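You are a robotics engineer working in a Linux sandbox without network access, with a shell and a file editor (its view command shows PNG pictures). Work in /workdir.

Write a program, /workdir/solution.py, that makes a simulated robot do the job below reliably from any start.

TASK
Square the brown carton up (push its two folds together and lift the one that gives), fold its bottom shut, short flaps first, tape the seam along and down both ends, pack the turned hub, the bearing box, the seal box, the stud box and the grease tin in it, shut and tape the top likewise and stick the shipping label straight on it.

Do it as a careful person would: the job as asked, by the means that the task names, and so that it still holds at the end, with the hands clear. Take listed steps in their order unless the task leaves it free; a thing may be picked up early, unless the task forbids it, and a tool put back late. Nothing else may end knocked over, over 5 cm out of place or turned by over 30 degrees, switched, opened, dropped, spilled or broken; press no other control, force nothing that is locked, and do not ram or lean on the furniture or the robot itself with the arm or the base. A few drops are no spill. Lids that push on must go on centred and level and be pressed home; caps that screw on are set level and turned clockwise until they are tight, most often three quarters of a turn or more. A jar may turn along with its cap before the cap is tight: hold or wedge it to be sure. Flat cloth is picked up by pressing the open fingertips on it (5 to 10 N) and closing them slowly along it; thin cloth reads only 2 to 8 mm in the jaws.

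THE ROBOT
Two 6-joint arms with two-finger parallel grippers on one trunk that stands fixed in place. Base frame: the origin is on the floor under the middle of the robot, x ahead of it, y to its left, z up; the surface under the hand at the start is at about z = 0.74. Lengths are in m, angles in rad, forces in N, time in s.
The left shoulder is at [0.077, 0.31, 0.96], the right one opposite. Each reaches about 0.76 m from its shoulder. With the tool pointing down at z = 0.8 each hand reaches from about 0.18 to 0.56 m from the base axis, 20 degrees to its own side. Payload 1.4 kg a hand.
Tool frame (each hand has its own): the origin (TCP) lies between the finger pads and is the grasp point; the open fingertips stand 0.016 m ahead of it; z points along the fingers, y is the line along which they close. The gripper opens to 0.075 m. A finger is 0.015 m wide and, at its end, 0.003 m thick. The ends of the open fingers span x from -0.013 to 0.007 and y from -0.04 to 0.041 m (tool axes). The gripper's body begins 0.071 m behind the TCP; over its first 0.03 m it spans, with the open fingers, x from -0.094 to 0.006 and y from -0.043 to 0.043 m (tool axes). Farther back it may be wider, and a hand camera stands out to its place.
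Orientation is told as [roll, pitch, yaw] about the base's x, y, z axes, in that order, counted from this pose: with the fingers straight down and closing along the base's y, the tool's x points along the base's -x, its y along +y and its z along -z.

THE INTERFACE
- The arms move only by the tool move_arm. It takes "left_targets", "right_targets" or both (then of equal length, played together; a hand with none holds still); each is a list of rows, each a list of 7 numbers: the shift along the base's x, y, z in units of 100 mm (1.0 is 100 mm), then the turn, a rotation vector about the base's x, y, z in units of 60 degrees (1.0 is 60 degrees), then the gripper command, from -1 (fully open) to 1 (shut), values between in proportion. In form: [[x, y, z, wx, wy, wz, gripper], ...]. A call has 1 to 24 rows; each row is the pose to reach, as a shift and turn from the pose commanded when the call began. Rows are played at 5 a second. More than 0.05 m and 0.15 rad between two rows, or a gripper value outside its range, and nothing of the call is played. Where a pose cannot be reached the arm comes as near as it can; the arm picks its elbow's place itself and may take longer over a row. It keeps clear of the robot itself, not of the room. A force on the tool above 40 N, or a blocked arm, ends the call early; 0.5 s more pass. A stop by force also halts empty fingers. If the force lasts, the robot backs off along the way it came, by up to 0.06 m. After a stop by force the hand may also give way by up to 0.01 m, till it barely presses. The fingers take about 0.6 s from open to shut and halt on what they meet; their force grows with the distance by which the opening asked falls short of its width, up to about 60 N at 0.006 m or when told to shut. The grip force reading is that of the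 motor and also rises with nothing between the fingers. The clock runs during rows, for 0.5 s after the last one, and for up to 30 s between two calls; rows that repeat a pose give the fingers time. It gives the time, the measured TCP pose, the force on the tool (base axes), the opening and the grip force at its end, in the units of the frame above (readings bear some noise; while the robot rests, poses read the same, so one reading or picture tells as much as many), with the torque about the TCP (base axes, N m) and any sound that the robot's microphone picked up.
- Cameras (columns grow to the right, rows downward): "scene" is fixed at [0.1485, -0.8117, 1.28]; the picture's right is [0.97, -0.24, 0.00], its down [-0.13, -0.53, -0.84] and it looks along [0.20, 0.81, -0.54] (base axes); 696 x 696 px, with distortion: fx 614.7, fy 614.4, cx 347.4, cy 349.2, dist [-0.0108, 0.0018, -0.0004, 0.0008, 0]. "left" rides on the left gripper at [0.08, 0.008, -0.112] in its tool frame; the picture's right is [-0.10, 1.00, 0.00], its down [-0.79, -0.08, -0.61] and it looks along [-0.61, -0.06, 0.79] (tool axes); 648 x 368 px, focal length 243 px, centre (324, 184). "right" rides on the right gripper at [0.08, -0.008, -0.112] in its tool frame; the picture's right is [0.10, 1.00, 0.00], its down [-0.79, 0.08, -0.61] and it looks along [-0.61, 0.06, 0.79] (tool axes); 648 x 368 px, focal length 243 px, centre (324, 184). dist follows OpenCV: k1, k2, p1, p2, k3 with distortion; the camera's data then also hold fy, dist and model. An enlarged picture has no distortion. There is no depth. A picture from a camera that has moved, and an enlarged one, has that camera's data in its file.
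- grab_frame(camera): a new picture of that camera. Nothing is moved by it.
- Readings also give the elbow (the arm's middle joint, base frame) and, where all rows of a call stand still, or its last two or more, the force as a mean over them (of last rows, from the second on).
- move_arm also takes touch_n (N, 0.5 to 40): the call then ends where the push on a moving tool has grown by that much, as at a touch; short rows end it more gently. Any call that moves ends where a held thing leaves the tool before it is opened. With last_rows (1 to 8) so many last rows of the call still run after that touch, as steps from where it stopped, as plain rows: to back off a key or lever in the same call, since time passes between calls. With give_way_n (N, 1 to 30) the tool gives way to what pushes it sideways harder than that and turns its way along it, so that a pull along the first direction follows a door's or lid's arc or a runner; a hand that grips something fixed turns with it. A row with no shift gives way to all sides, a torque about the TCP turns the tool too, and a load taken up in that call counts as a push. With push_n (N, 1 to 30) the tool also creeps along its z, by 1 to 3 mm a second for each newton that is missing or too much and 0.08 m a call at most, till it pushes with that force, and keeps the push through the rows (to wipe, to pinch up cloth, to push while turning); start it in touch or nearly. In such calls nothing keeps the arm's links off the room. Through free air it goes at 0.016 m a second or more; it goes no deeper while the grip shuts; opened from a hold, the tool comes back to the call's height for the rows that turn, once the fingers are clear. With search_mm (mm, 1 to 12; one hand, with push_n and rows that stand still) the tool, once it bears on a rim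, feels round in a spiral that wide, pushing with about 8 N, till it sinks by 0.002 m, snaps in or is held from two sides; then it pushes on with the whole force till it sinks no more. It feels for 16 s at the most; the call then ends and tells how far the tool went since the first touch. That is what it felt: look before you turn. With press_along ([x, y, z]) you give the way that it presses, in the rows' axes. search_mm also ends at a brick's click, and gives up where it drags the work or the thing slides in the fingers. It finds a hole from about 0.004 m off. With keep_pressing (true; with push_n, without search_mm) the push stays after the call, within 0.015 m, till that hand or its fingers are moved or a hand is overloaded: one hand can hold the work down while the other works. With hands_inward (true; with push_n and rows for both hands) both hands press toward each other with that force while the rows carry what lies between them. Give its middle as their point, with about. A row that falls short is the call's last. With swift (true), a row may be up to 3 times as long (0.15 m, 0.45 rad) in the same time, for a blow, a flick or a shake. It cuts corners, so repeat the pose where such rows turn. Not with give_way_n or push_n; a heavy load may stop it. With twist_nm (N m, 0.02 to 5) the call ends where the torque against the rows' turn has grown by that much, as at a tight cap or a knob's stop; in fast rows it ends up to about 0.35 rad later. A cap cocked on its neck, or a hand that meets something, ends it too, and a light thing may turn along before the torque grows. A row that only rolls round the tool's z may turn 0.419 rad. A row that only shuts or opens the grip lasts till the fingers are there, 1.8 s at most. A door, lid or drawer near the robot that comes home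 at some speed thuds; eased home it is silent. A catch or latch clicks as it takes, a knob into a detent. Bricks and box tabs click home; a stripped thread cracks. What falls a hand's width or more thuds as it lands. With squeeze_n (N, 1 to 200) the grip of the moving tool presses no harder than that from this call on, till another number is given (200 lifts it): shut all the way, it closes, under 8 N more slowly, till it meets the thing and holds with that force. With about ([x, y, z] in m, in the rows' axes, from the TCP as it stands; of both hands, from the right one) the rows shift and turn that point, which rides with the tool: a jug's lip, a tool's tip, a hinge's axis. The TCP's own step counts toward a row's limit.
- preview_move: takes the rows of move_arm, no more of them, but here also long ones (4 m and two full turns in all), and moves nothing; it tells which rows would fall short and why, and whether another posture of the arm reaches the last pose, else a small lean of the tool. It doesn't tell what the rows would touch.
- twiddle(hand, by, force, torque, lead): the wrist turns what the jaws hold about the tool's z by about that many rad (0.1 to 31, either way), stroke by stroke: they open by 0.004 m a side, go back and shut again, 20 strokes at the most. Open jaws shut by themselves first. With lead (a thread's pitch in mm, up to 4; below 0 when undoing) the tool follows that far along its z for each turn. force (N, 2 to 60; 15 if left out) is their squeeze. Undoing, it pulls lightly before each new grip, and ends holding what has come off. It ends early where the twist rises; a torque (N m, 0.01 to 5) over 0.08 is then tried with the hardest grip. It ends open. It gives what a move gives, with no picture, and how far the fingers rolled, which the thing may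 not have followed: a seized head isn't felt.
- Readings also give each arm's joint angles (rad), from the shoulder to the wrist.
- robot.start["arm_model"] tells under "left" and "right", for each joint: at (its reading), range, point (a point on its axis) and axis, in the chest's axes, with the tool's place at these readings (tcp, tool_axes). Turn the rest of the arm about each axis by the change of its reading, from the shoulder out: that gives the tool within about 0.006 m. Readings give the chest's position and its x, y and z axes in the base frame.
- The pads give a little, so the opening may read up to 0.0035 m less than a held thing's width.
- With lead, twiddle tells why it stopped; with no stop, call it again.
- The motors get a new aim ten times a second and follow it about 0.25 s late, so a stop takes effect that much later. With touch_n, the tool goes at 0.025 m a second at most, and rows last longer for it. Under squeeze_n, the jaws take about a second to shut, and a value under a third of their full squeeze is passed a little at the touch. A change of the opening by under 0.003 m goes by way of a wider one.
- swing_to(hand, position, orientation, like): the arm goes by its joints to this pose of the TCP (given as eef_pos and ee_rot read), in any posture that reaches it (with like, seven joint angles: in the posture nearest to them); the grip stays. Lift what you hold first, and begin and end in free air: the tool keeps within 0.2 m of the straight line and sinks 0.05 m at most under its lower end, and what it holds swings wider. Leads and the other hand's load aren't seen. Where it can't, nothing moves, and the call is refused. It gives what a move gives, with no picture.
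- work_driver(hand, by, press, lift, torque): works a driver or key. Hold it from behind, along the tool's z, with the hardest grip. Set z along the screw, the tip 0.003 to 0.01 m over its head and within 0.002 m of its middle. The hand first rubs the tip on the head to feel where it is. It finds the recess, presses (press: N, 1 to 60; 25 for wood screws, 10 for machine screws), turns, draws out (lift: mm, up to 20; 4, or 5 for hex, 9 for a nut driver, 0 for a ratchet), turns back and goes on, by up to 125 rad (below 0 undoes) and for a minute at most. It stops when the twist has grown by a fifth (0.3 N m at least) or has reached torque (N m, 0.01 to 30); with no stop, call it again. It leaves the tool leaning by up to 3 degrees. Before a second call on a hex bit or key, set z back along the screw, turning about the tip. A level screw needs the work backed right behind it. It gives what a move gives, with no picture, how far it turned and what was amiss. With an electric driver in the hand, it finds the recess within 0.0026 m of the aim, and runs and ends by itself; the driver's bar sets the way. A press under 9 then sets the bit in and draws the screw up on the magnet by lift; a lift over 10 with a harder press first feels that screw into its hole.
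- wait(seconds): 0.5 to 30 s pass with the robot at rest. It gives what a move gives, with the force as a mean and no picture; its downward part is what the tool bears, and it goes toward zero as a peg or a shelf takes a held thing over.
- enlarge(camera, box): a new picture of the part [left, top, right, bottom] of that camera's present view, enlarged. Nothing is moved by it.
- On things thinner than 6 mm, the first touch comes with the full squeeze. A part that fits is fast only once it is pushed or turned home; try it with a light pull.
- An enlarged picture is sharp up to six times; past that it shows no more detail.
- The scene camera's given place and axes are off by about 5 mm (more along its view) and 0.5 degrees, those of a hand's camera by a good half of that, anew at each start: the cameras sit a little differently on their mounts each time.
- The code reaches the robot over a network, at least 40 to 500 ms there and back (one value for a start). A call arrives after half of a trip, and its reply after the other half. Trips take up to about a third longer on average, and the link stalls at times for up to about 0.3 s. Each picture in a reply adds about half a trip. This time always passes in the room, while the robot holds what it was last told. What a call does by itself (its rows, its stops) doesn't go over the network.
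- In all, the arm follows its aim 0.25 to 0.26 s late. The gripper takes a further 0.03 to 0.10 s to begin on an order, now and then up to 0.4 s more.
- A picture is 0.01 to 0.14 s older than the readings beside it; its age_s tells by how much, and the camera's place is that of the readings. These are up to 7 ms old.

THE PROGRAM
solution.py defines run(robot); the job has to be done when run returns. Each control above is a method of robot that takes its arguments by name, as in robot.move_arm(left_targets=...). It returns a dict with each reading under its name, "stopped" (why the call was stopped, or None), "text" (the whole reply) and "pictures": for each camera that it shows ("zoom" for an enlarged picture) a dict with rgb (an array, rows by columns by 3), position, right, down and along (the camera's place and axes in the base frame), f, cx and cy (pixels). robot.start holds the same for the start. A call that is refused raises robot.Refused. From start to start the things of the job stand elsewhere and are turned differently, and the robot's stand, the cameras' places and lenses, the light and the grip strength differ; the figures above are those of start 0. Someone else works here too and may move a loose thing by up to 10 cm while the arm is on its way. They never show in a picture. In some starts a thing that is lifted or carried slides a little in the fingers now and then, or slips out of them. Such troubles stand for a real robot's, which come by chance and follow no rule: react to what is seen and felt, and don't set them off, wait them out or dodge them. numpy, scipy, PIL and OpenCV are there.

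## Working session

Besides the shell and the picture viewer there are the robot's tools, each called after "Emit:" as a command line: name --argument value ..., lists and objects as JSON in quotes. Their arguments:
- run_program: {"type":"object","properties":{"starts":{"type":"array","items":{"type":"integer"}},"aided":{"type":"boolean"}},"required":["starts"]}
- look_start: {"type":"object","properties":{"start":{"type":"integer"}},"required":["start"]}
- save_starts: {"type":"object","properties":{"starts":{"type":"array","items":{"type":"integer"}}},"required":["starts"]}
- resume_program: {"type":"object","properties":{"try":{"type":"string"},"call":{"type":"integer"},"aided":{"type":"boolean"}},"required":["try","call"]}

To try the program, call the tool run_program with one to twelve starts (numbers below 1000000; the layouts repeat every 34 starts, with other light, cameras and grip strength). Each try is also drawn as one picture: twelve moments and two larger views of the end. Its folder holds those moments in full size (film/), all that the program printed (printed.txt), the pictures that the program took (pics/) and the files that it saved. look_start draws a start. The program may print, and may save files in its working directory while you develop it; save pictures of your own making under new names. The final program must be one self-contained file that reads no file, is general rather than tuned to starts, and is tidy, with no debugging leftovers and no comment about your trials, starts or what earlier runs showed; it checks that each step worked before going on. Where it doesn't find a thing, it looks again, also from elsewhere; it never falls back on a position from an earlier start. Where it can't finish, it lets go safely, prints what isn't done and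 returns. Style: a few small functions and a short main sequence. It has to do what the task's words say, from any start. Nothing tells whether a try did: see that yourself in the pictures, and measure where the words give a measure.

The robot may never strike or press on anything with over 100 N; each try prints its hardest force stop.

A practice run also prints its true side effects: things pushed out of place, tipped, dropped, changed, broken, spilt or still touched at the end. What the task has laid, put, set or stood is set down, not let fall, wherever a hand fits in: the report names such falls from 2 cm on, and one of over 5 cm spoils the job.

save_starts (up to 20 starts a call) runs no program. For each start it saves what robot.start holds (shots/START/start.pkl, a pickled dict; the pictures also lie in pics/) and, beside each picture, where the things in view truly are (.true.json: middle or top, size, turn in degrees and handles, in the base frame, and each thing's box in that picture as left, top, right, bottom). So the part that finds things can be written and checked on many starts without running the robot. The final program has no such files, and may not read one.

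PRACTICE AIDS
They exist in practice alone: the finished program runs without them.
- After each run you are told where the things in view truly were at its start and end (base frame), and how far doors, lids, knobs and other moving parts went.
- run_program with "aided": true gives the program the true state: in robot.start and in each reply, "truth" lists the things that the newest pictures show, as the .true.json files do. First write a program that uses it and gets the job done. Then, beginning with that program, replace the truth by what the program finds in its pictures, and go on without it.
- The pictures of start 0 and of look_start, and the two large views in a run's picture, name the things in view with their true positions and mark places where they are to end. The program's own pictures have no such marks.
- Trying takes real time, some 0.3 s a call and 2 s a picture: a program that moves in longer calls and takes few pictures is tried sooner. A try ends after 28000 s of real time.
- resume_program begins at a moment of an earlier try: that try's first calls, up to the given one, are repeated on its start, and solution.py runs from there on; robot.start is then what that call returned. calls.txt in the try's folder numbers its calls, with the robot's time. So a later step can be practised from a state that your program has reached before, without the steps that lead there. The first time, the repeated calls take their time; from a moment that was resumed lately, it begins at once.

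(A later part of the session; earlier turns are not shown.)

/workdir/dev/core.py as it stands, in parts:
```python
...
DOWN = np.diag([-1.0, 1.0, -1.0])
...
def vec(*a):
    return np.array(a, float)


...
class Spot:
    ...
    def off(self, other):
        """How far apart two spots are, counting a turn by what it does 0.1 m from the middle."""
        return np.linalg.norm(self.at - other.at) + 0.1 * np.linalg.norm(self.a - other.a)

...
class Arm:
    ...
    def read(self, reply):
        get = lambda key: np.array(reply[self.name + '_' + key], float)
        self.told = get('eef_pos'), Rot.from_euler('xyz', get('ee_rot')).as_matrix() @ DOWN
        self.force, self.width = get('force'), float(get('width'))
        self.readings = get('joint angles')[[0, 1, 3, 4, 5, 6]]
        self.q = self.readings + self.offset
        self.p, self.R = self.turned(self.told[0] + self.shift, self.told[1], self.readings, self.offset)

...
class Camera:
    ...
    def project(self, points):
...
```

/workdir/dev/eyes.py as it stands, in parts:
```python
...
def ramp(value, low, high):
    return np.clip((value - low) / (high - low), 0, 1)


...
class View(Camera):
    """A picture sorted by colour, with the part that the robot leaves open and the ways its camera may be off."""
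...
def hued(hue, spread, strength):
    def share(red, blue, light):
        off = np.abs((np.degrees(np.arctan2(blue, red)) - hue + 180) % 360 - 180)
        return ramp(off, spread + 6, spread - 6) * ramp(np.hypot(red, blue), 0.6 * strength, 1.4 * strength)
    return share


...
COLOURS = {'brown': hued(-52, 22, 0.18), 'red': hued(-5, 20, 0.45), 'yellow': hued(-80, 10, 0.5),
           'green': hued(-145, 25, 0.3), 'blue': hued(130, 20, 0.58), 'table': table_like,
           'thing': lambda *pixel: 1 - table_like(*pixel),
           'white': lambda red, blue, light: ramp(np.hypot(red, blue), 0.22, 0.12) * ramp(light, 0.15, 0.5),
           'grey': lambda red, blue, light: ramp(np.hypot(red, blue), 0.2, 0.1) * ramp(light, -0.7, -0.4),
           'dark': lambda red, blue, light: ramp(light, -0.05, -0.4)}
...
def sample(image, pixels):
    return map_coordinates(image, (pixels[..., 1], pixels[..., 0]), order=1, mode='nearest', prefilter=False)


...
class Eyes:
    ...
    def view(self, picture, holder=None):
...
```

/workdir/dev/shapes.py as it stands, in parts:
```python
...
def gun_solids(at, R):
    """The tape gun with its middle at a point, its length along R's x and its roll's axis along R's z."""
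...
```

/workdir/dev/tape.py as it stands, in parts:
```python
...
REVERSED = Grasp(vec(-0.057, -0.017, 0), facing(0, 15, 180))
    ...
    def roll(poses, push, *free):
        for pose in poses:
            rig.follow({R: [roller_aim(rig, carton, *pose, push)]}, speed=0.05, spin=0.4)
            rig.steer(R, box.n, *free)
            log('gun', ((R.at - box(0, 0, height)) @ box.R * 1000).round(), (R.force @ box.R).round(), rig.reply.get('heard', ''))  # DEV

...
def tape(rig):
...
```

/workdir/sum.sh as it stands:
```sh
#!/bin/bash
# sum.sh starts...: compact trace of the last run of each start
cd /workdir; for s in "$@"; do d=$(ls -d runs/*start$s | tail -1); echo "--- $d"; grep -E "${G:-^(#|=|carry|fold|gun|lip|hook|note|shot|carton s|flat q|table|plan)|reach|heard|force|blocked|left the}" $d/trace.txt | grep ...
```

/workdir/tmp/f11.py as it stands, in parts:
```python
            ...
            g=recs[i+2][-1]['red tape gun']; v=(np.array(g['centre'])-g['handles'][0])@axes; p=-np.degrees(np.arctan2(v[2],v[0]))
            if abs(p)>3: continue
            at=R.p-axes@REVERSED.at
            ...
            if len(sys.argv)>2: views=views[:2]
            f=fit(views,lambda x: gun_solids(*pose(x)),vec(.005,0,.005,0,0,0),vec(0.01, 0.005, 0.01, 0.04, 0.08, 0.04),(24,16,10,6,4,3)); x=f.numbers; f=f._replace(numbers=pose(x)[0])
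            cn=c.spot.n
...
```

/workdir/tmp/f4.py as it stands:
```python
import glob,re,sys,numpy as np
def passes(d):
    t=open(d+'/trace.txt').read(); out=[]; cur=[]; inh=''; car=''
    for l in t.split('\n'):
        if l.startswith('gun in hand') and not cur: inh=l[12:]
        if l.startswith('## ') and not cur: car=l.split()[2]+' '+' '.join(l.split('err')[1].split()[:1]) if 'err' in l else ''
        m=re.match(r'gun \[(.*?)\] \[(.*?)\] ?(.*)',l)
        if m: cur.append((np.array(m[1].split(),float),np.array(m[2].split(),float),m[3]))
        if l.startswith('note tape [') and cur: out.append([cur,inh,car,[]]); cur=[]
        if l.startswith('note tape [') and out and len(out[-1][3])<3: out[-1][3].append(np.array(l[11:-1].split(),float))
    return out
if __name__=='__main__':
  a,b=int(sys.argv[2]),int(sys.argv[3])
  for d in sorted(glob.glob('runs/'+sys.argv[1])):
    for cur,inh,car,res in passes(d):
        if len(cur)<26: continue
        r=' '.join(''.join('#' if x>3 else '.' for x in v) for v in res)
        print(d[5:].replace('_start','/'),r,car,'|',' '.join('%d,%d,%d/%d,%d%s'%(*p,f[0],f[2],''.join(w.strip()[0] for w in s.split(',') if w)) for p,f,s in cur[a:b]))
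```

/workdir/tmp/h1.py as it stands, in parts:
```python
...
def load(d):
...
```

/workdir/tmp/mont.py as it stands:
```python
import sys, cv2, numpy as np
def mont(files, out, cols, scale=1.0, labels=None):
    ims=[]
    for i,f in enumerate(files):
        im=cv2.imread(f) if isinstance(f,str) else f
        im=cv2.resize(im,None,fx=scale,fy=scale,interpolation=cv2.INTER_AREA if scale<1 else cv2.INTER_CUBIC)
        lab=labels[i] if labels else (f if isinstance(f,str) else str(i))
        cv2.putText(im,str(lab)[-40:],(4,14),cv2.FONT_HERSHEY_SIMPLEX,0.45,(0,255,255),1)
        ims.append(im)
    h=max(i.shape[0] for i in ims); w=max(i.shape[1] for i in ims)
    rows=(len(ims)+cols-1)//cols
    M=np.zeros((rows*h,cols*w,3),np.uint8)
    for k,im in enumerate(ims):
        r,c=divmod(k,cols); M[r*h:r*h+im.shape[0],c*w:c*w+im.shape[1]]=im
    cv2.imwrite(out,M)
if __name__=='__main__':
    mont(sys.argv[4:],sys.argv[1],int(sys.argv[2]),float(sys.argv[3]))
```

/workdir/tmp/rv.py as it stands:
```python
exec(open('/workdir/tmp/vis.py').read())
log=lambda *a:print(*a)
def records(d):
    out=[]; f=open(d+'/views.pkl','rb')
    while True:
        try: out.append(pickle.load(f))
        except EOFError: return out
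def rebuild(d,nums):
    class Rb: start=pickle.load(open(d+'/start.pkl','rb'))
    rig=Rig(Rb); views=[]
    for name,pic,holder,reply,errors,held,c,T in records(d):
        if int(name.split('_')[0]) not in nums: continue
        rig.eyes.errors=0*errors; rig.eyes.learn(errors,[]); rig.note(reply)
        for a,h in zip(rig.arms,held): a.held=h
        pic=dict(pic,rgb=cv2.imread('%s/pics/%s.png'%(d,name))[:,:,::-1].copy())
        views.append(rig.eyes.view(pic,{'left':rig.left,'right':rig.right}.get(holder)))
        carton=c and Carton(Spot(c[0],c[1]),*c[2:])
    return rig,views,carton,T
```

```bash
cd /workdir; cat > s.sh <<'E'
#!/bin/bash
G=${G:-'^(=====|note|plan|gun (in|at))|leant|left the|reach|blocked|force'} V='^note [0-9]+ [0-9]+ r|^note tape \[' W=${W:-170} P=0 T=${T:-16} ./sum.sh "$@"
E
chmod +x s.sh; T=22 ./s.sh 204 211 212; python3 tmp/f5.py '065_*'
```

```text
--- runs/065_start204
L t1275 at 320,-108,812 e 0,0,0 d 0,0,0 F 0,0,0 w59.6 c11/6  left row 2 (row 2: the arm would meet the robot's body; short by 0.015 m and 0.0 rad)
L t1281 at 320,-109,812 e 31,35,24 d 2,0,0 F -1,1,0 w59.6 c52/8  left row 1 (row 1: the arm would meet the robot's body; short by 0.027 m and 0.017 ra
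L t1281 at 320,-109,812 e 0,0,0 d 0,0,0 F -1,1,0 w59.6 c11/6  left row 1 (row 1: the arm would meet the robot's body; short by 0.027 m and 0.017 ra
L t1282 at 320,-109,812 e 31,35,24 d 2,0,0 F 0,0,1 w59.6 c52/8  left row 1 (row 1: the arm would meet the robot's body; short by 0.027 m and 0.017 ra
L t1282 at 320,-109,812 e 0,0,0 d 0,0,0 F 0,0,1 w59.6 c11/6  left row 1 (row 1: the arm would meet the robot's body; short by 0.027 m and 0.017 ra
L t1283 at 320,-109,812 e 31,35,24 d 2,0,0 F 0,0,0 w59.6 c52/8  left row 1 (row 1: the arm would meet the robot's body; short by 0.026 m and 0.017 ra
L t1283 at 320,-109,812 e 0,0,0 d 0,0,0 F 0,0,0 w59.6 c11/6  left row 1 (row 1: the arm would meet the robot's body; short by 0.026 m and 0.017 ra
note move the carton left hand out of reach, approached as far as the arm can
L t1284 at 320,-109,812 e 19,-33,-82 d 0,0,0 F 0,0,1 w59.6 c100/6  left row 2 (row 2: the arm would meet the robot's body; short by 0.016 m and 0.0 rad)
L t1284 at 320,-109,812 e 0,0,0 d 0,0,0 F 0,0,1 w59.6 c11/6  left row 2 (row 2: the arm would meet the robot's body; short by 0.016 m and 0.0 rad)
L t1291 at 321,-109,812 e 31,34,25 d 2,0,0 F 0,0,0 w59.6 c52/8  left row 1 (row 1: the arm would meet the robot's body; short by 0.026 m and 0.017 ra
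L t1291 at 321,-109,812 e 0,0,0 d 0,0,0 F 0,0,0 w59.6 c11/6  left row 1 (row 1: the arm would meet the robot's body; short by 0.026 m and 0.017 ra
L t1292 at 321,-109,812 e 31,34,25 d 2,0,0 F 0,-1,1 w59.6 c52/8  left row 1 (row 1: the arm would meet the robot's body; short by 0.026 m and 0.017 ra
L t1292 at 321,-109,812 e 0,0,0 d 0,0,0 F 0,-1,1 w59.6 c11/6  left row 1 (row 1: the arm would meet the robot's body; short by 0.026 m and 0.017 ra
L t1292 at 321,-109,812 e 31,34,25 d 2,0,0 F 0,0,1 w59.6 c52/8  left row 1 (row 1: the arm would meet the robot's body; short by 0.028 m and 0.017 ra
L t1292 at 321,-109,812 e 0,0,0 d 0,0,0 F 0,0,1 w59.6 c11/6  left row 1 (row 1: the arm would meet the robot's body; short by 0.028 m and 0.017 ra
note move the carton left hand out of reach, approached as far as the arm can
L t1294 at 321,-109,812 e 19,-33,-82 d 0,0,0 F 0,0,1 w59.6 c100/6  left row 2 (row 2: the arm would meet the robot's body; short by 0.015 m and 0.0 rad)
L t1294 at 321,-109,812 e 0,0,0 d 0,0,0 F 0,0,1 w59.6 c11/6  left row 2 (row 2: the arm would meet the robot's body; short by 0.015 m and 0.0 rad)
note FAIL tape2 Stuck('could not move the carton') [('until', 1251), ('step', 1804), ('fold_longs', 1571), ('until', 1251), ('<lambda>', 1571), ('fold_long', 1523), ('bri
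L t1299 at 321,-109,812 e 19,-33,-82 d 0,0,0 F 0,1,0 w59.6 c100/6  left row 2 (row 2: the arm would meet the robot's body; short by 0.015 m and 0.0 rad)
L t1299 at 321,-109,812 e 0,0,0 d 0,0,0 F 0,1,0 w59.6 c11/6  left row 2 (row 2: the arm would meet the robot's body; short by 0.015 m and 0.0 rad)
--- runs/065_start211
===== room t=44.90 cpu 11 00:18:36
plan 0.43,-0.17,-90 e0.07 | 0.41,-0.17,-75 e0.06 | 0.46,-0.20,-42 e0.06 |
===== square t=158.40 cpu 20 00:20:03
===== stand t=256.70 cpu 24 00:21:28
===== short t=286.80 cpu 27 00:21:53
===== long t=316.10 cpu 28 00:22:20
===== tape t=383.40 cpu 32 00:23:14
gun in hand q0.73 -1.1 [-1.  0.  5.] T-0.0
gun in hand q0.70 -1.1 q0.70 -2.2 q0.70 -0.9 q0.72 -0.6 [-1.  0.  5.] T-0.2
gun in hand q0.59 -3.9 q0.60 -4.0 q0.57 -3.7 q0.57 -3.6 [1. 0. 5.] T0.5
gun at q0.44 -2.8 [-1.996 -0.773 -6.089] err [-2.  6.  3.]
gun in hand q0.70 -1.2 q0.71 -1.4 q0.70 -0.8 q0.71 -0.6 [-0.  0.  5.] T0.8
gun at q0.00 -0.2 [-6. -0. -8.] err [ 7. -8.  9.]
gun in hand q0.74 -0.4 [-1.  0.  4.] T-0.1
gun in hand q0.71 -2.0 q0.71 -2.4 q0.72 -1.5 q0.71 -1.1 [1. 0. 4.] T0.3
gun in hand q0.58 -3.2 q0.60 -3.4 q0.59 -2.9 q0.58 -2.7 [2. 0. 4.] T-0.2
gun at q0.46 -2.8 [-0.948 -0.854 -7.476] err [-3.  5.  5.]
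R t680 at 384,-484,980 e 0,-10,14 d -6,-2,4 F -1,0,0 w0.0 c6/0 stopped in row 24 (right hand): the held thing left the tool; the commanded pose is now the measured one he
note move the tape gun stopped in row 24 (right hand): the held thing left the tool; the commanded pose is now the measured one
note FAIL tape Stuck('the tape gun is not to be seen') [('until', 1251), ('step', 1807), ('take_gun', 1654), ('grip_gun', 1635), ('arrive', 689), ('<lambda>', 1635), ('se
--- runs/065_start212
gun in hand q0.72 -1.0 [1. 0. 6.] T-0.1
gun in hand q0.42 3.1 q0.44 -9.0 q0.42 11.9 q0.40 20.7 [5. 0. 6.] T17.0
gun in hand q0.26 3.9 q0.31 -9.8 q0.29 10.2 q0.23 12.3 [3. 0. 6.] T58.1
gun at q0.05 5.0 [-6.  0. -8.] err [21. -1. 97.]
gun in hand q0.31 2.2 q0.29 -9.8 q0.31 2.5 q0.17 16.3 [12.  0.  6.] T16.0
gun at q0.03 3.2 [-6.  0. -8.] err [-20.  -4.  55.]
note move the tape gun the right hand is held up
gun in hand q0.36 -0.8 q0.25 -14.6 q0.19 7.0 q0.15 16.5 [15.  0.  6.] T7.6
gun at q0.06 0.3 [-6.  0. -8.] err [-24.  -5.  49.]
note move the tape gun the right hand is held up
gun in hand q0.57 0.6 q0.29 -13.9 q0.20 7.2 q0.18 16.8 [27.  0.  6.] T5.3
gun at q0.03 1.7 [-6.  0. -8.] err [-26.  -5.  43.]
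note move the tape gun the right hand is held up
gun in hand q0.46 0.4 q0.29 -10.0 q0.18 6.5 q0.16 15.8 [27.  0.  6.] T5.3
gun at q0.03 1.4 [-6. -0. -8.] err [-25.  -5.  42.]
note move the tape gun the right hand is held up
gun in hand q0.61 0.5 q0.33 -13.3 q0.21 7.5 q0.19 16.8 [27.  0.  6.] T5.0
gun at q0.03 1.6 [-6. -0. -8.] err [-25.  -5.  42.]
note move the tape gun the right hand is held up
note FAIL tape Stuck('could not move the tape gun') [('until', 1251), ('step', 1811), ('move_gun', 1708), ('until', 1256)]
gun in hand q0.52 1.0 q0.31 -10.1 q0.18 6.2 q0.16 16.2 [27.  0.  6.] T5.0
gun at q0.03 2.1 [-6. -0. -8.] err [-26.  -5.  41.]
204 ########## ### ### half tilt 90 yaw 0 lat -0.6 dip 85 | steady tilt 89 yaw 2 lat 1.8 dip 22 | finish tilt 91 yaw 2 lat 1.8 dip 31
211 ########## ### #.. half tilt 92 yaw 22 lat 2.2 dip 84 | steady tilt 90 yaw 3 lat 3.5 dip 23 | finish tilt 92 yaw 5 lat 4.6 dip 31
211 ########## ### #.. half tilt 92 yaw 21 lat 2.0 dip 84 | steady tilt 90 yaw 4 lat 3.7 dip 23 | finish tilt 93 yaw 6 lat 5.2 dip 31
229 ########## ### ### half tilt 91 yaw 5 lat 0.3 dip 84 | steady tilt 89 yaw 1 lat 0.7 dip 23 | finish tilt 91 yaw 1 lat 1.1 dip 31
229 ########## ### ### half tilt 90 yaw 0 lat 0.1 dip 83 | steady tilt 90 yaw 1 lat 1.2 dip 22 | finish tilt 91 yaw 3 lat 2.6 dip 32
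```

```bash
cd /workdir; cat > tmp/f13.py <<'E'
exec(open('/workdir/tmp/rv.py').read())
exec(open('/workdir/dev/tape.py').read())
import re,glob
for d in sorted(glob.glob('runs/06[0-9]_*')):
    try: recs=records(d)
    except Exception: continue
    t=open(d+'/trace.txt').read(); out=[]; last=None
    for r in recs:
        if r[2]=='right' and len(r[5][1])==0 and 0.016<r[3]['right_width']<.03 and 'red tape gun' in r[-1]:
            g=r[-1]['red tape gun']; F=Rot.from_euler('xyz',r[3]['right_ee_rot']).as_matrix()@DOWN; axes=F@REVERSED.R.T
            if np.linalg.norm(np.array(g['centre'])-r[3]['right_eef_pos'])>.12: continue
            v=(np.array(g['centre'])-g['handles'][0])@axes; out.append('%.0f'%-np.degrees(np.arctan2(v[2],v[0])))
            last=r[3]['right_gripper_force']
    slips=re.findall(r'^(\w) t(\d+) at (\S+) .*held thing left',t,re.M)
    lifts=len(re.findall(r'^grip sag',t,re.M))
    if out or slips: print(d[5:],'F',last,'lifts',lifts,' '.join(out),slips)
E
python3 tmp/f13.py
```

```text
060_start68 F 59.7 lifts 8 131 134 135 -0 -2 -0 0 -2 -0 135 131 [('R', '49', '509,-697,875')]
060_start70 F 57.5 lifts 1 136 136 []
060_start72 F 52.8 lifts 3 136 135 []
060_start75 F 53.5 lifts 2 135 135 0 1 0 0 1 1 1 1 0 0 1 1 []
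060_start85 F 50.0 lifts 2 133 134 []
060_start93 F 58.8 lifts 2 136 136 -0 1 1 0 2 1 0 2 0 -0 2 0 [('L', '228', '353,-184,754'), ('R', '228', '425,-305,874')]
061_start75 F 54.5 lifts 0 0 1 1 -0 1 0 1 1 1 0 0 0 []
062_start102 F 60.3 lifts 8 132 135 2 1 2 -1 -2 -1 -1 -2 -1 17 18 19 134 135 127 [('R', '1412', '497,-717,835')]
062_start104 F 58.5 lifts 2 135 136 -2 2 -2 -2 2 -1 -2 2 -2 -2 2 []
062_start106 F 52.6 lifts 3 136 135 134 135 134 135 135 134 134 134 []
062_start108 F 56.2 lifts 4 136 135 1 1 1 []
062_start119 F 49.6 lifts 2 133 134 1 -1 2 []
062_start123 F 56.9 lifts 2 135 137 []
062_start126 F 51.0 lifts 2 135 137 []
062_start130 F 54.6 lifts 1 133 133 []
063_start139 F 55.7 lifts 3 -2 -2 -2 2 -2 -2 -2 -2 []
063_start144 F 53.9 lifts 12 3 -0 3 2 -0 2 []
064_start171 F 58.6 lifts 1 -0 3 -0 -0 2 -0 -1 3 -0 -1 2 -0 []
064_start175 F 59.0 lifts 12 -1 5 3 -1 5 8 -1 5 8 -1 1 2 []
064_start181 F 52.4 lifts 9 0 2 -0 0 2 1 []
064_start183 F 54.0 lifts 3 1 -0 [('R', '495', '556,-450,994'), ('R', '663', '318,-21,1007')]
064_start185 F 51.4 lifts 1 17 14 16 -0 -2 0 -0 -2 1 []
064_start188 F 57.4 lifts 2 -0 [('R', '567', '553,-332,1031')]
064_start189 F 56.3 lifts 2 0 -0 1 0 -0 1 1 0 1 0 -0 0 []
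064_start190 F 53.6 lifts 10 1 2 1 [('L', '176', '504,-56,840')]
064_start193 F 53.0 lifts 9 0 -0 1 []
065_start204 F 60.1 lifts 11 -1 -0 -1 -0 -1 -0 -1 0 []
065_start211 F 54.3 lifts 2 -0 -0 0 1 -0 0 -0 [('R', '680', '384,-484,980')]
065_start212 F 54.1 lifts 3 2 18 57 18 9 7 7 7 7 [('L', '129', '409,-13,829')]
065_start229 F 59.1 lifts 11 0 1 1 0 0 2 1 0 0 2 0 []
```

```bash
cd /workdir; cat > tmp/f14.py <<'E'
# collect hand pictures of the held gun with truth
exec(open('/workdir/tmp/rv.py').read())
exec(open('/workdir/dev/tape.py').read())
import re,glob
out=[]
for d in sorted(glob.glob('runs/06[0-9]_*')):
    try: recs=records(d)
    except Exception: continue
    for r in recs:
        if r[2]=='right' and len(r[5][1])==0 and 0.016<r[3]['right_width']<.03 and 'red tape gun' in r[-1]:
            g=r[-1]['red tape gun']; F=Rot.from_euler('xyz',r[3]['right_ee_rot']).as_matrix()@DOWN
            if np.linalg.norm(np.array(g['centre'])-r[3]['right_eef_pos'])>.12: continue
            n=int(r[0].split('_')[0])
            if n>=999: continue
            try: rig,views,c,T=rebuild(d,[n])
            except Exception as e: continue
            R=rig.right; axes=R.R@REVERSED.R.T
            v=(np.array(g['centre'])-g['handles'][0])@axes; p=-np.degrees(np.arctan2(v[2],v[0]))
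            if p>100: continue
            V=views[0]
            out.append(dict(run=d[5:],n=n,p=p,rgb=V.rgb,K=V.K,dist=V.dist,at=(V.at-R.p)@axes,R=axes.T@V.R,down=axes[2,0],tcp=R.p,width=R.width,piv=(V.pivot-R.p)@axes,open=V.open>0,shift=(np.array(g['centre'])-R.p)@axes))
pickle.dump(out,open('tmp/gunpics.pkl','wb')); print(len(out))
E
python3 tmp/f14.py; python3 - <<'E'
import pickle,cv2,numpy as np
D=pickle.load(open('/workdir/tmp/gunpics.pkl','rb'))
S=[d for d in D if d['run'].endswith('211')][:3]+[d for d in D if d['run'].endswith('212')][:6]
im=[cv2.putText(d['rgb'][:,:,::-1].copy(),'%s %.0f'%(d['run'],d['p']),(5,360),0,.8,(0,255,255),2) for d in S]
cv2.imwrite('/workdir/tmp/m.png',cv2.resize(np.vstack([np.hstack(im[i:i+3]) for i in (0,3,6)]),None,fx=.7,fy=.7))
E
```

```text
177
```

View /workdir/tmp/m.png

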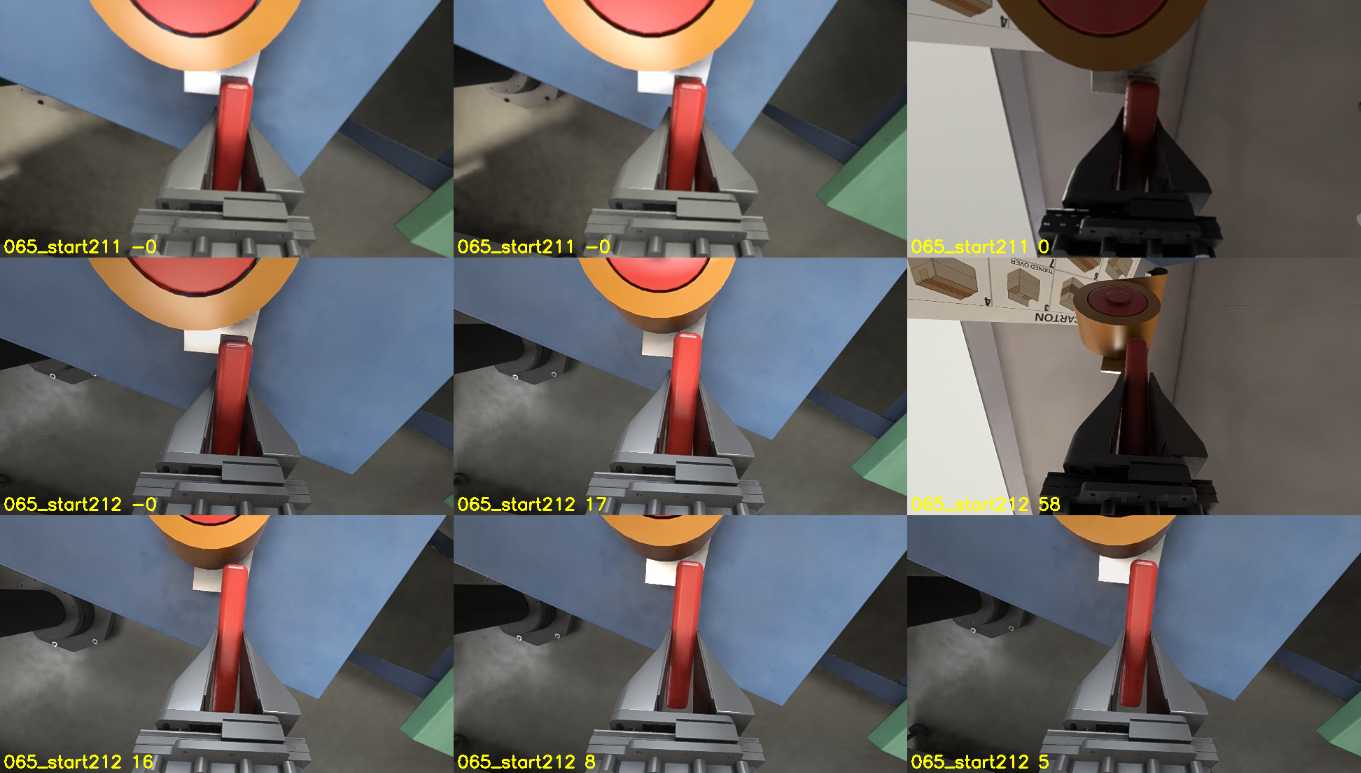

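```bash
cd /workdir; export OMP_NUM_THREADS=1; cat > tmp/f15.py <<'E'
exec(open('/workdir/tmp/off.py').read())
from scipy.optimize import minimize
COLOURS['orange']=hued(-62,20,.35)
D=pickle.load(open('tmp/gunpics.pkl','rb'))
def mk(d):
    pic=dict(rgb=d['rgb'],position=d['at'],right=d['R'][:,0],down=d['R'][:,1],along=d['R'][:,2],f=d['K'][0,0],fy=d['K'][1,1],cx=d['K'][0,2],cy=d['K'][1,2],dist=d['dist'])
    v=View(pic,d['piv'],np.zeros((6,36)),(0,0)); v.open=d['open'].astype(np.float32); return v
PARTS=[p for p,_ in gun_solids(np.zeros(3),np.eye(3))]
def outline_score(view):
    sums=[np.cumsum((view.share(c)-.5)*view.open,axis=1) for c in ('orange','red')]
    rows=np.arange(0,view.open.shape[0],1.)
    def within(points,table):
        uv=view.project(points); uv=uv[ConvexHull(uv).vertices]; nx=np.roll(uv,-1,0)
        share=(rows[:,None]-uv[:,1])/(nx[:,1]-uv[:,1]+1e-9); r,k=np.nonzero((share>=0)&(share<1))
        return np.sign(nx[k,1]-uv[k,1])@sample(table,np.c_[uv[k,0]+share[r,k]*(nx[k,0]-uv[k,0])-.5,r])
    def score(x):
        R=Rot.from_rotvec(x[3:]).as_matrix(); P=[x[:3]+(p-REVERSED.at)@R.T for p in PARTS]
        return WO*within(P[0],sums[0])+within(P[1],sums[1]-WO*sums[0])+within(P[3],sums[1])
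    return score
WO=float(sys.argv[1]); SU,SZ=float(sys.argv[2]),float(sys.argv[3]); K=float(sys.argv[4])
def refine(score,guess,centre,doubt):
    free=doubt>0
    def full(y): x=centre.copy(); x[free]+=y*doubt[free]; return x
    y0=(guess-centre)[free]/doubt[free]
    r=minimize(lambda y:-score(full(y))/K+np.sqrt(1+y*y).sum(),y0,method='Nelder-Mead',options=dict(initial_simplex=y0+np.vstack([np.zeros(len(y0)),np.diag(np.minimum(1,.03/doubt[free]))]),xatol=.01,fatol=.01))
    return full(r.x),-r.fun
errs=[]; t=time.time()
for run in sorted({d['run'] for d in D}):
    S=[d for d in D if d['run']==run]; ref=[d for d in S if abs(d['p'])<1.3 and d['down']>-.3]
    if not ref: continue
    first,_=refine(outline_score(mk(ref[0])),np.zeros(6),np.zeros(6),vec(.006,.004,.008,.03,.04,.03)); out=[]
    for d in S[:9]:
        if d is ref[0]: continue
        sc=outline_score(mk(d))
        g=max((first+(u,0,z,0,p,0) for u in (0,.012,.025) for z in (0,-.01) for p in np.radians(np.arange(-8,85,4))),key=sc)
        x,s=refine(sc,g,first,vec(SU,0,SZ,0,.3,0)); e=x-first; p=np.degrees(e[4])+ref[0]['p']
        out.append('%.0f:%.1f'%(d['p'],p-d['p'])+('(%d,%d)'%(e[0]*1000,e[2]*1000) if abs(d['p'])>4 else '')); errs.append((d['p'],p-d['p'],d['down']))
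    if len(sys.argv)>5: print(run[-3:],(first[:3]*1000).round(),np.degrees(first[3:]).round(),' '.join(out))
E=np.array(errs); m=abs(E[:,0])<4
for name,k in (('lying',m&(E[:,2]>-.5)),('hang',m&(E[:,2]<-.5)),('slid',~m)): print(name,'n%d mean %.1f sd %.1f max %.1f'%(k.sum(),E[k,1].mean(),E[k,1].std(),abs(E[k,1]).max()),end=' | ')
print('%.0fs'%(time.time()-t))
E
python3 tmp/f15.py 1 .002 .002 100 v
```

```text
t68 [3. 1. 4.] [ 0. -3.  1.] 1:0.4 0:-1.2 1:-2.0 0:-0.0 0:-1.6
t75 [4. 1. 4.] [-0. -2.  1.] 1:-2.0 0:-1.5 1:-0.9 1:-2.6 1:-2.1 1:0.6 1:-2.0 1:-1.5
t93 [ 1. -1.  4.] [ 0. -3.  1.] 1:-2.2 1:-1.1 0:-0.3 1:-0.9 1:1.5 0:0.6 1:-0.8 1:0.4
t75 [2. 1. 2.] [ 1. -2.  1.] 1:-2.4 1:-2.1 -0:-1.4 1:-1.3 0:-0.6 1:-3.6 1:-2.5 1:-1.1
102 [4. 1. 5.] [ 0. -3.  1.] 3:1.1 4:-0.4 3:1.0 0:-0.5 0:0.2 -0:-0.5 1:-0.7 0:-0.7
104 [2. 1. 4.] [1. 0. 0.] -0:-1.3 0:-0.5 0:0.1 0:0.0 1:-1.1 0:-1.2 0:-0.7 0:-1.5
108 [3. 0. 3.] [ 0. -2.  1.] 1:1.4 0:-2.6
119 [1. 1. 2.] [-0. -3.  0.] 1:-0.4 1:-1.5
139 [0. 1. 1.] [ 0. -3.  1.] -0:-0.9 0:-0.5 0:2.5 0:0.0 0:-1.8 0:-3.0 0:-0.5
144 [3. 0. 3.] [ 0. -2.  1.] 1:1.1 1:0.3 0:-1.1
171 [2. 0. 2.] [-0. -2.  1.] 1:-1.5 1:-1.7 0:-2.1 0:-2.0 1:-0.9 -0:0.5 0:-0.9 0:-0.3
175 [2. 2. 9.] [-0. -0.  1.] 6:-3.3(0,-3) 4:-0.8(1,-2) 0:1.2 5:-3.2(1,-4) 9:-5.3(3,-7) -0:2.2 6:-3.5(0,-5) 9:-5.2(1,-6)
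181 [0. 0. 5.] [ 0. -0.  0.] 0:-2.2 -0:0.7 0:0.5 -0:-0.6 1:0.2
183 [4. 1. 1.] [ 0. -2.  1.] 1:-0.4
185 [ 1.  6. -9.] [ 1. -1.  2.] 17:6.7(1,-12) 17:18.0(0,-2) 17:7.7(0,-13) 0:7.1 1:7.5 0:0.3 0:1.2 1:3.1
188 [1. 1. 5.] [ 0. -3.  1.] 
189 [3. 1. 4.] [ 0. -2.  1.] 1:-1.4 1:-0.8 0:-0.6 0:-1.2 1:-0.8 1:0.4 1:-0.4 1:-0.3
190 [2. 0. 4.] [ 0. -2.  1.] -0:0.7 0:-1.3
193 [ 3. -1.  1.] [ 0. -3.  1.] 1:-1.9 1:0.8
204 [3. 2. 5.] [ 0. -3.  1.] 1:-2.2 1:-1.5 1:-2.5 -0:-1.7 0:-3.0 2:-4.0 1:-5.1
211 [-0.  0.  2.] [ 1. -2.  0.] -0:-1.5 0:-3.2 1:-2.5 -0:-0.8 0:-2.7 -0:-2.2
212 [0. 0. 5.] [-0. -0.  0.] 17:-6.2(2,-22) 58:4.8(0,-11) 16:-13.1(23,0) 8:-6.6(26,0) 5:-4.8(26,0) 5:-4.8(26,0) 5:-5.0(27,0) 5:-4.2(26,0)
229 [1. 1. 6.] [ 1. -2.  1.] 1:-1.9 0:-2.3 0:-0.7 -0:-1.5 2:-1.4 1:-1.8 -0:1.0 0:0.4
lying n74 mean -0.7 sd 1.7 max 7.5 | hang n39 mean -0.8 sd 1.8 max 7.1 | slid n17 mean -1.7 sd 7.0 max 18.0 | 29s
```

```bash
cd /workdir; python3 - <<'E'
import pickle,numpy as np
from scipy.spatial.transform import Rotation as Rot
np.set_printoptions(precision=1,suppress=True)
D=pickle.load(open('/workdir/tmp/gunpics.pkl','rb'))
for run in ('175','212','185','102','211','204'):
    print(run,' '.join('%s%.0f%s'%('H' if d['down']<-.5 else 'L',d['p'],((d['shift']+Rot.from_rotvec([0,np.radians(d['p']),0]).apply([-.057,-.017,0]))*1000).round().astype(int)) for d in D if d['run'].endswith(run)))
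E
```

```text
175 L0[4 4 2] H6[ 5  1 12] L4[3 5 1] L0[3 4 1] H5[ 6  1 11] L9[5 3 0] L-0[1 4 0] H6[ 4  1 10] L9[ 3  4 -1] L1[1 3 2] H2[ 4  0 11] L3[2 4 1]
212 L-0[9 6 3] L17[  8   4 -14] H58[  4   1 -43] L16[ 25   4 -36] L8[ 30   5 -33] L5[ 32   5 -32] L5[ 30   5 -31] L5[ 31   5 -31] L5[ 30   5 -31]
185 L17[  6   2 -19] H17[13  3 -7] L17[  3   0 -20] L0[  5  15 -15] H0[18  3  9] L1[10  0 -3] L0[5 0 1] H0[14  3 15] L1[6 0 1]
102 L3[ 4 -1  0] H4[13  2 13] L3[7 1 0] L-0[ 5 -1  1] H0[ 9  3 15] L0[5 1 1] L-0[ 5 -1  0] H1[ 9  4 12] L0[ 5 -1  2] L17[  3   0 -20] H20[10  3 -8]
211 L-0[1 9 1] L-0[0 7 1] H0[ 2 -4  6] L1[-1  8  0] L-0[3 9 1] L0[2 8 0] H-0[ 3 -4  5]
204 L-0[1 0 2] L1[-1 -1  1] H1[ 4  5 14] L1[1 0 1] L-0[ 1 -1  5] L0[ 0 -1  3] H2[ 5  6 15] L1[-1  0  4]
```

```bash
cd /workdir; export OMP_NUM_THREADS=1; python3 - <<'E'
s=open('tmp/f15.py').read()
a=s.index("        g=max((first"); b=s.index("        out.append(")
s=s[:a]+"""        P=np.r_[np.arange(-8,12,.5),12:90:3]; p=max(P,key=lambda p:sc(first+(0,0,-.02*ramp(p,10,17),0,np.radians(p),0)))+ref[0]['p']; e=np.zeros(3)
"""+s[b:]
s=s.replace("+('(%d,%d)'%(e[0]*1000,e[2]*1000) if abs(d['p'])>4 else '')","").replace("    if not ref: continue","    if not ref or run.endswith('185'): continue")
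open('tmp/f16.py','w').write(s)
E
python3 tmp/f16.py 1 0 0 100 v > tmp/a.txt & python3 tmp/f16.py 0 0 0 100;  wait; cat tmp/a.txt
```

```text
lying n71 mean 1.0 sd 3.4 max 10.1 | hang n37 mean -0.7 sd 2.9 max 7.7 | slid n14 mean 34.2 sd 39.5 max 81.9 | 14s
t68 [3. 1. 4.] [ 0. -3.  1.] 1:-0.7 0:1.1 1:2.4 0:0.6 0:3.0
t75 [4. 1. 4.] [-0. -2.  1.] 1:-2.0 0:-1.0 1:-0.8 1:-3.6 1:-1.0 1:-5.9 1:-4.3 1:-1.8
t93 [ 1. -1.  4.] [ 0. -3.  1.] 1:-1.7 1:-0.3 0:1.9 1:3.6 1:4.6 0:6.7 1:4.2 1:8.3
t75 [2. 1. 2.] [ 1. -2.  1.] 1:-0.9 1:2.1 -0:-0.9 1:0.3 0:1.3 1:-0.3 1:-0.7 1:0.3
102 [4. 1. 5.] [ 0. -3.  1.] 3:-0.6 4:3.4 3:6.2 0:-3.3 0:-0.2 -0:-1.3 1:-4.6 0:-2.6
104 [2. 1. 4.] [1. 0. 0.] -0:-1.1 0:0.6 0:0.9 0:1.0 1:-2.4 0:-0.2 0:-1.7 0:-0.1
108 [3. 0. 3.] [ 0. -2.  1.] 1:-1.5 0:-0.8
119 [1. 1. 2.] [-0. -3.  0.] 1:0.8 1:0.9
139 [0. 1. 1.] [ 0. -3.  1.] -0:-0.2 0:1.5 0:0.3 0:1.9 0:4.0 0:6.6 0:2.4
144 [3. 0. 3.] [ 0. -2.  1.] 1:2.3 1:2.4 0:-1.3
171 [2. 0. 2.] [-0. -2.  1.] 1:0.8 1:2.1 0:-1.0 0:-1.4 1:4.0 -0:1.8 0:0.5 0:1.9
175 [2. 2. 9.] [-0. -0.  1.] 6:-1.3 4:2.0 0:0.5 5:-0.1 9:2.5 -0:-1.6 6:-2.4 9:-1.1
181 [0. 0. 5.] [ 0. -0.  0.] 0:-1.5 -0:3.0 0:-0.2 -0:0.0 1:1.2
183 [4. 1. 1.] [ 0. -2.  1.] 1:-0.9
188 [1. 1. 5.] [ 0. -3.  1.] 
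189 [3. 1. 4.] [ 0. -2.  1.] 1:-1.1 1:0.4 0:-0.1 0:0.1 1:-0.8 1:-2.2 1:-1.4 1:0.3
190 [2. 0. 4.] [ 0. -2.  1.] -0:-0.1 0:1.0
193 [ 3. -1.  1.] [ 0. -3.  1.] 1:-1.6 1:1.6
204 [3. 2. 5.] [ 0. -3.  1.] 1:-0.7 1:-2.3 1:-0.2 -0:-1.6 0:-0.5 2:-3.1 1:-1.0
211 [-0.  0.  2.] [ 1. -2.  0.] -0:0.2 0:-0.0 1:0.2 -0:0.6 0:1.6 -0:2.7
212 [0. 0. 5.] [-0. -0.  0.] 17:1.0 58:4.8 16:70.9 8:79.4 5:81.7 5:81.6 5:81.9 5:81.9
229 [1. 1. 6.] [ 1. -2.  1.] 1:-0.6 0:0.8 0:3.1 -0:4.2 2:1.9 1:4.5 -0:2.8 0:3.1
lying n71 mean 0.9 sd 2.4 max 8.3 | hang n37 mean -0.5 sd 2.1 max 4.6 | slid n14 mean 34.5 sd 39.2 max 81.9 | 15s
```

```bash
cd /workdir; export OMP_NUM_THREADS=1; sed -e 's/if abs(p)>3: continue/pass/' -e 's/done>=2/done>=4/' -e 's/0.04, 0.08, 0.04/0.02, 0.1, 0.02/' tmp/f11.py > tmp/f17.py; python3 tmp/f17.py '064_start1[78]5' 1; python3 tmp/f17.py '062_start102' 1; python3 - <<'E'
exec(open('/workdir/tmp/rv.py').read())
recs=records('runs/064_start175')
k=[i for i,r in enumerate(recs) if r[0].startswith('458_')][0]
print([r[0] for r in recs[k-3:k+1]])
E
python3 tmp/mont.py tmp/m.png 2 1 runs/064_start175/pics/45[67]_*.png
```

```text
175 p5.6 [-5. -1. -6.] [-0.  3. -4.] q0.36 [0.3 4.7 0.7] dip 0.4
175 p5.4 [-6. -1. -6.] [ 1.  3. -6.] q0.42 [0.1 5.1 0.4] dip 0.7
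175 p6.2 [-4. -1. -4.] [ 1.  3. -5.] q0.39 [-0.   6.2  0.2] dip 0.7
175 p2.2 [-4. -0. -9.] [ 0.  2. -5.] q0.38 [-0.1  1.8  0.6] dip 0.1
185 p17.1 [-10.  -3.  24.] [-8.  2. 11.] q0.47 [-0.2 14.8 -0.2] dip 1.0
185 p0.2 [-18.  -3.  -9.] [  2.  -0. -10.] q0.45 [-0.3  0.9  0.7] dip 0.1
185 p0.1 [-13.  -3. -15.] [  2.   1. -11.] q0.44 [-0.1  0.   0.4] dip 0.6
[-8.7 -1.5 -3.7 -0.2  1.9 -4.3] [ 5.2  1.  11.7  3.2  1.   6.6]
102 p3.6 [-13.  -2. -10.] [-1.  4. -5.] q0.35 [0.3 2.8 0.6] dip -0.3
102 p0.3 [ -9.  -3. -14.] [-0.  4. -6.] q0.41 [0.1 1.  1.1] dip -0.1
102 p0.6 [ -9.  -4. -12.] [-3.  5. -4.] q0.41 [-0.4 -0.7 -1.4] dip -0.3
102 p20.3 [-6. -3. 28.] [-2.  3. -3.] q0.45 [ 0.5 14.7 -1. ] dip 0.6
[-9.1 -3.3 -2.  -1.3  4.1 -4.1] [ 2.3  0.6 17.3  1.   0.4  1.2]
['454_right', '456_zoom', '457_left', '458_right']
```

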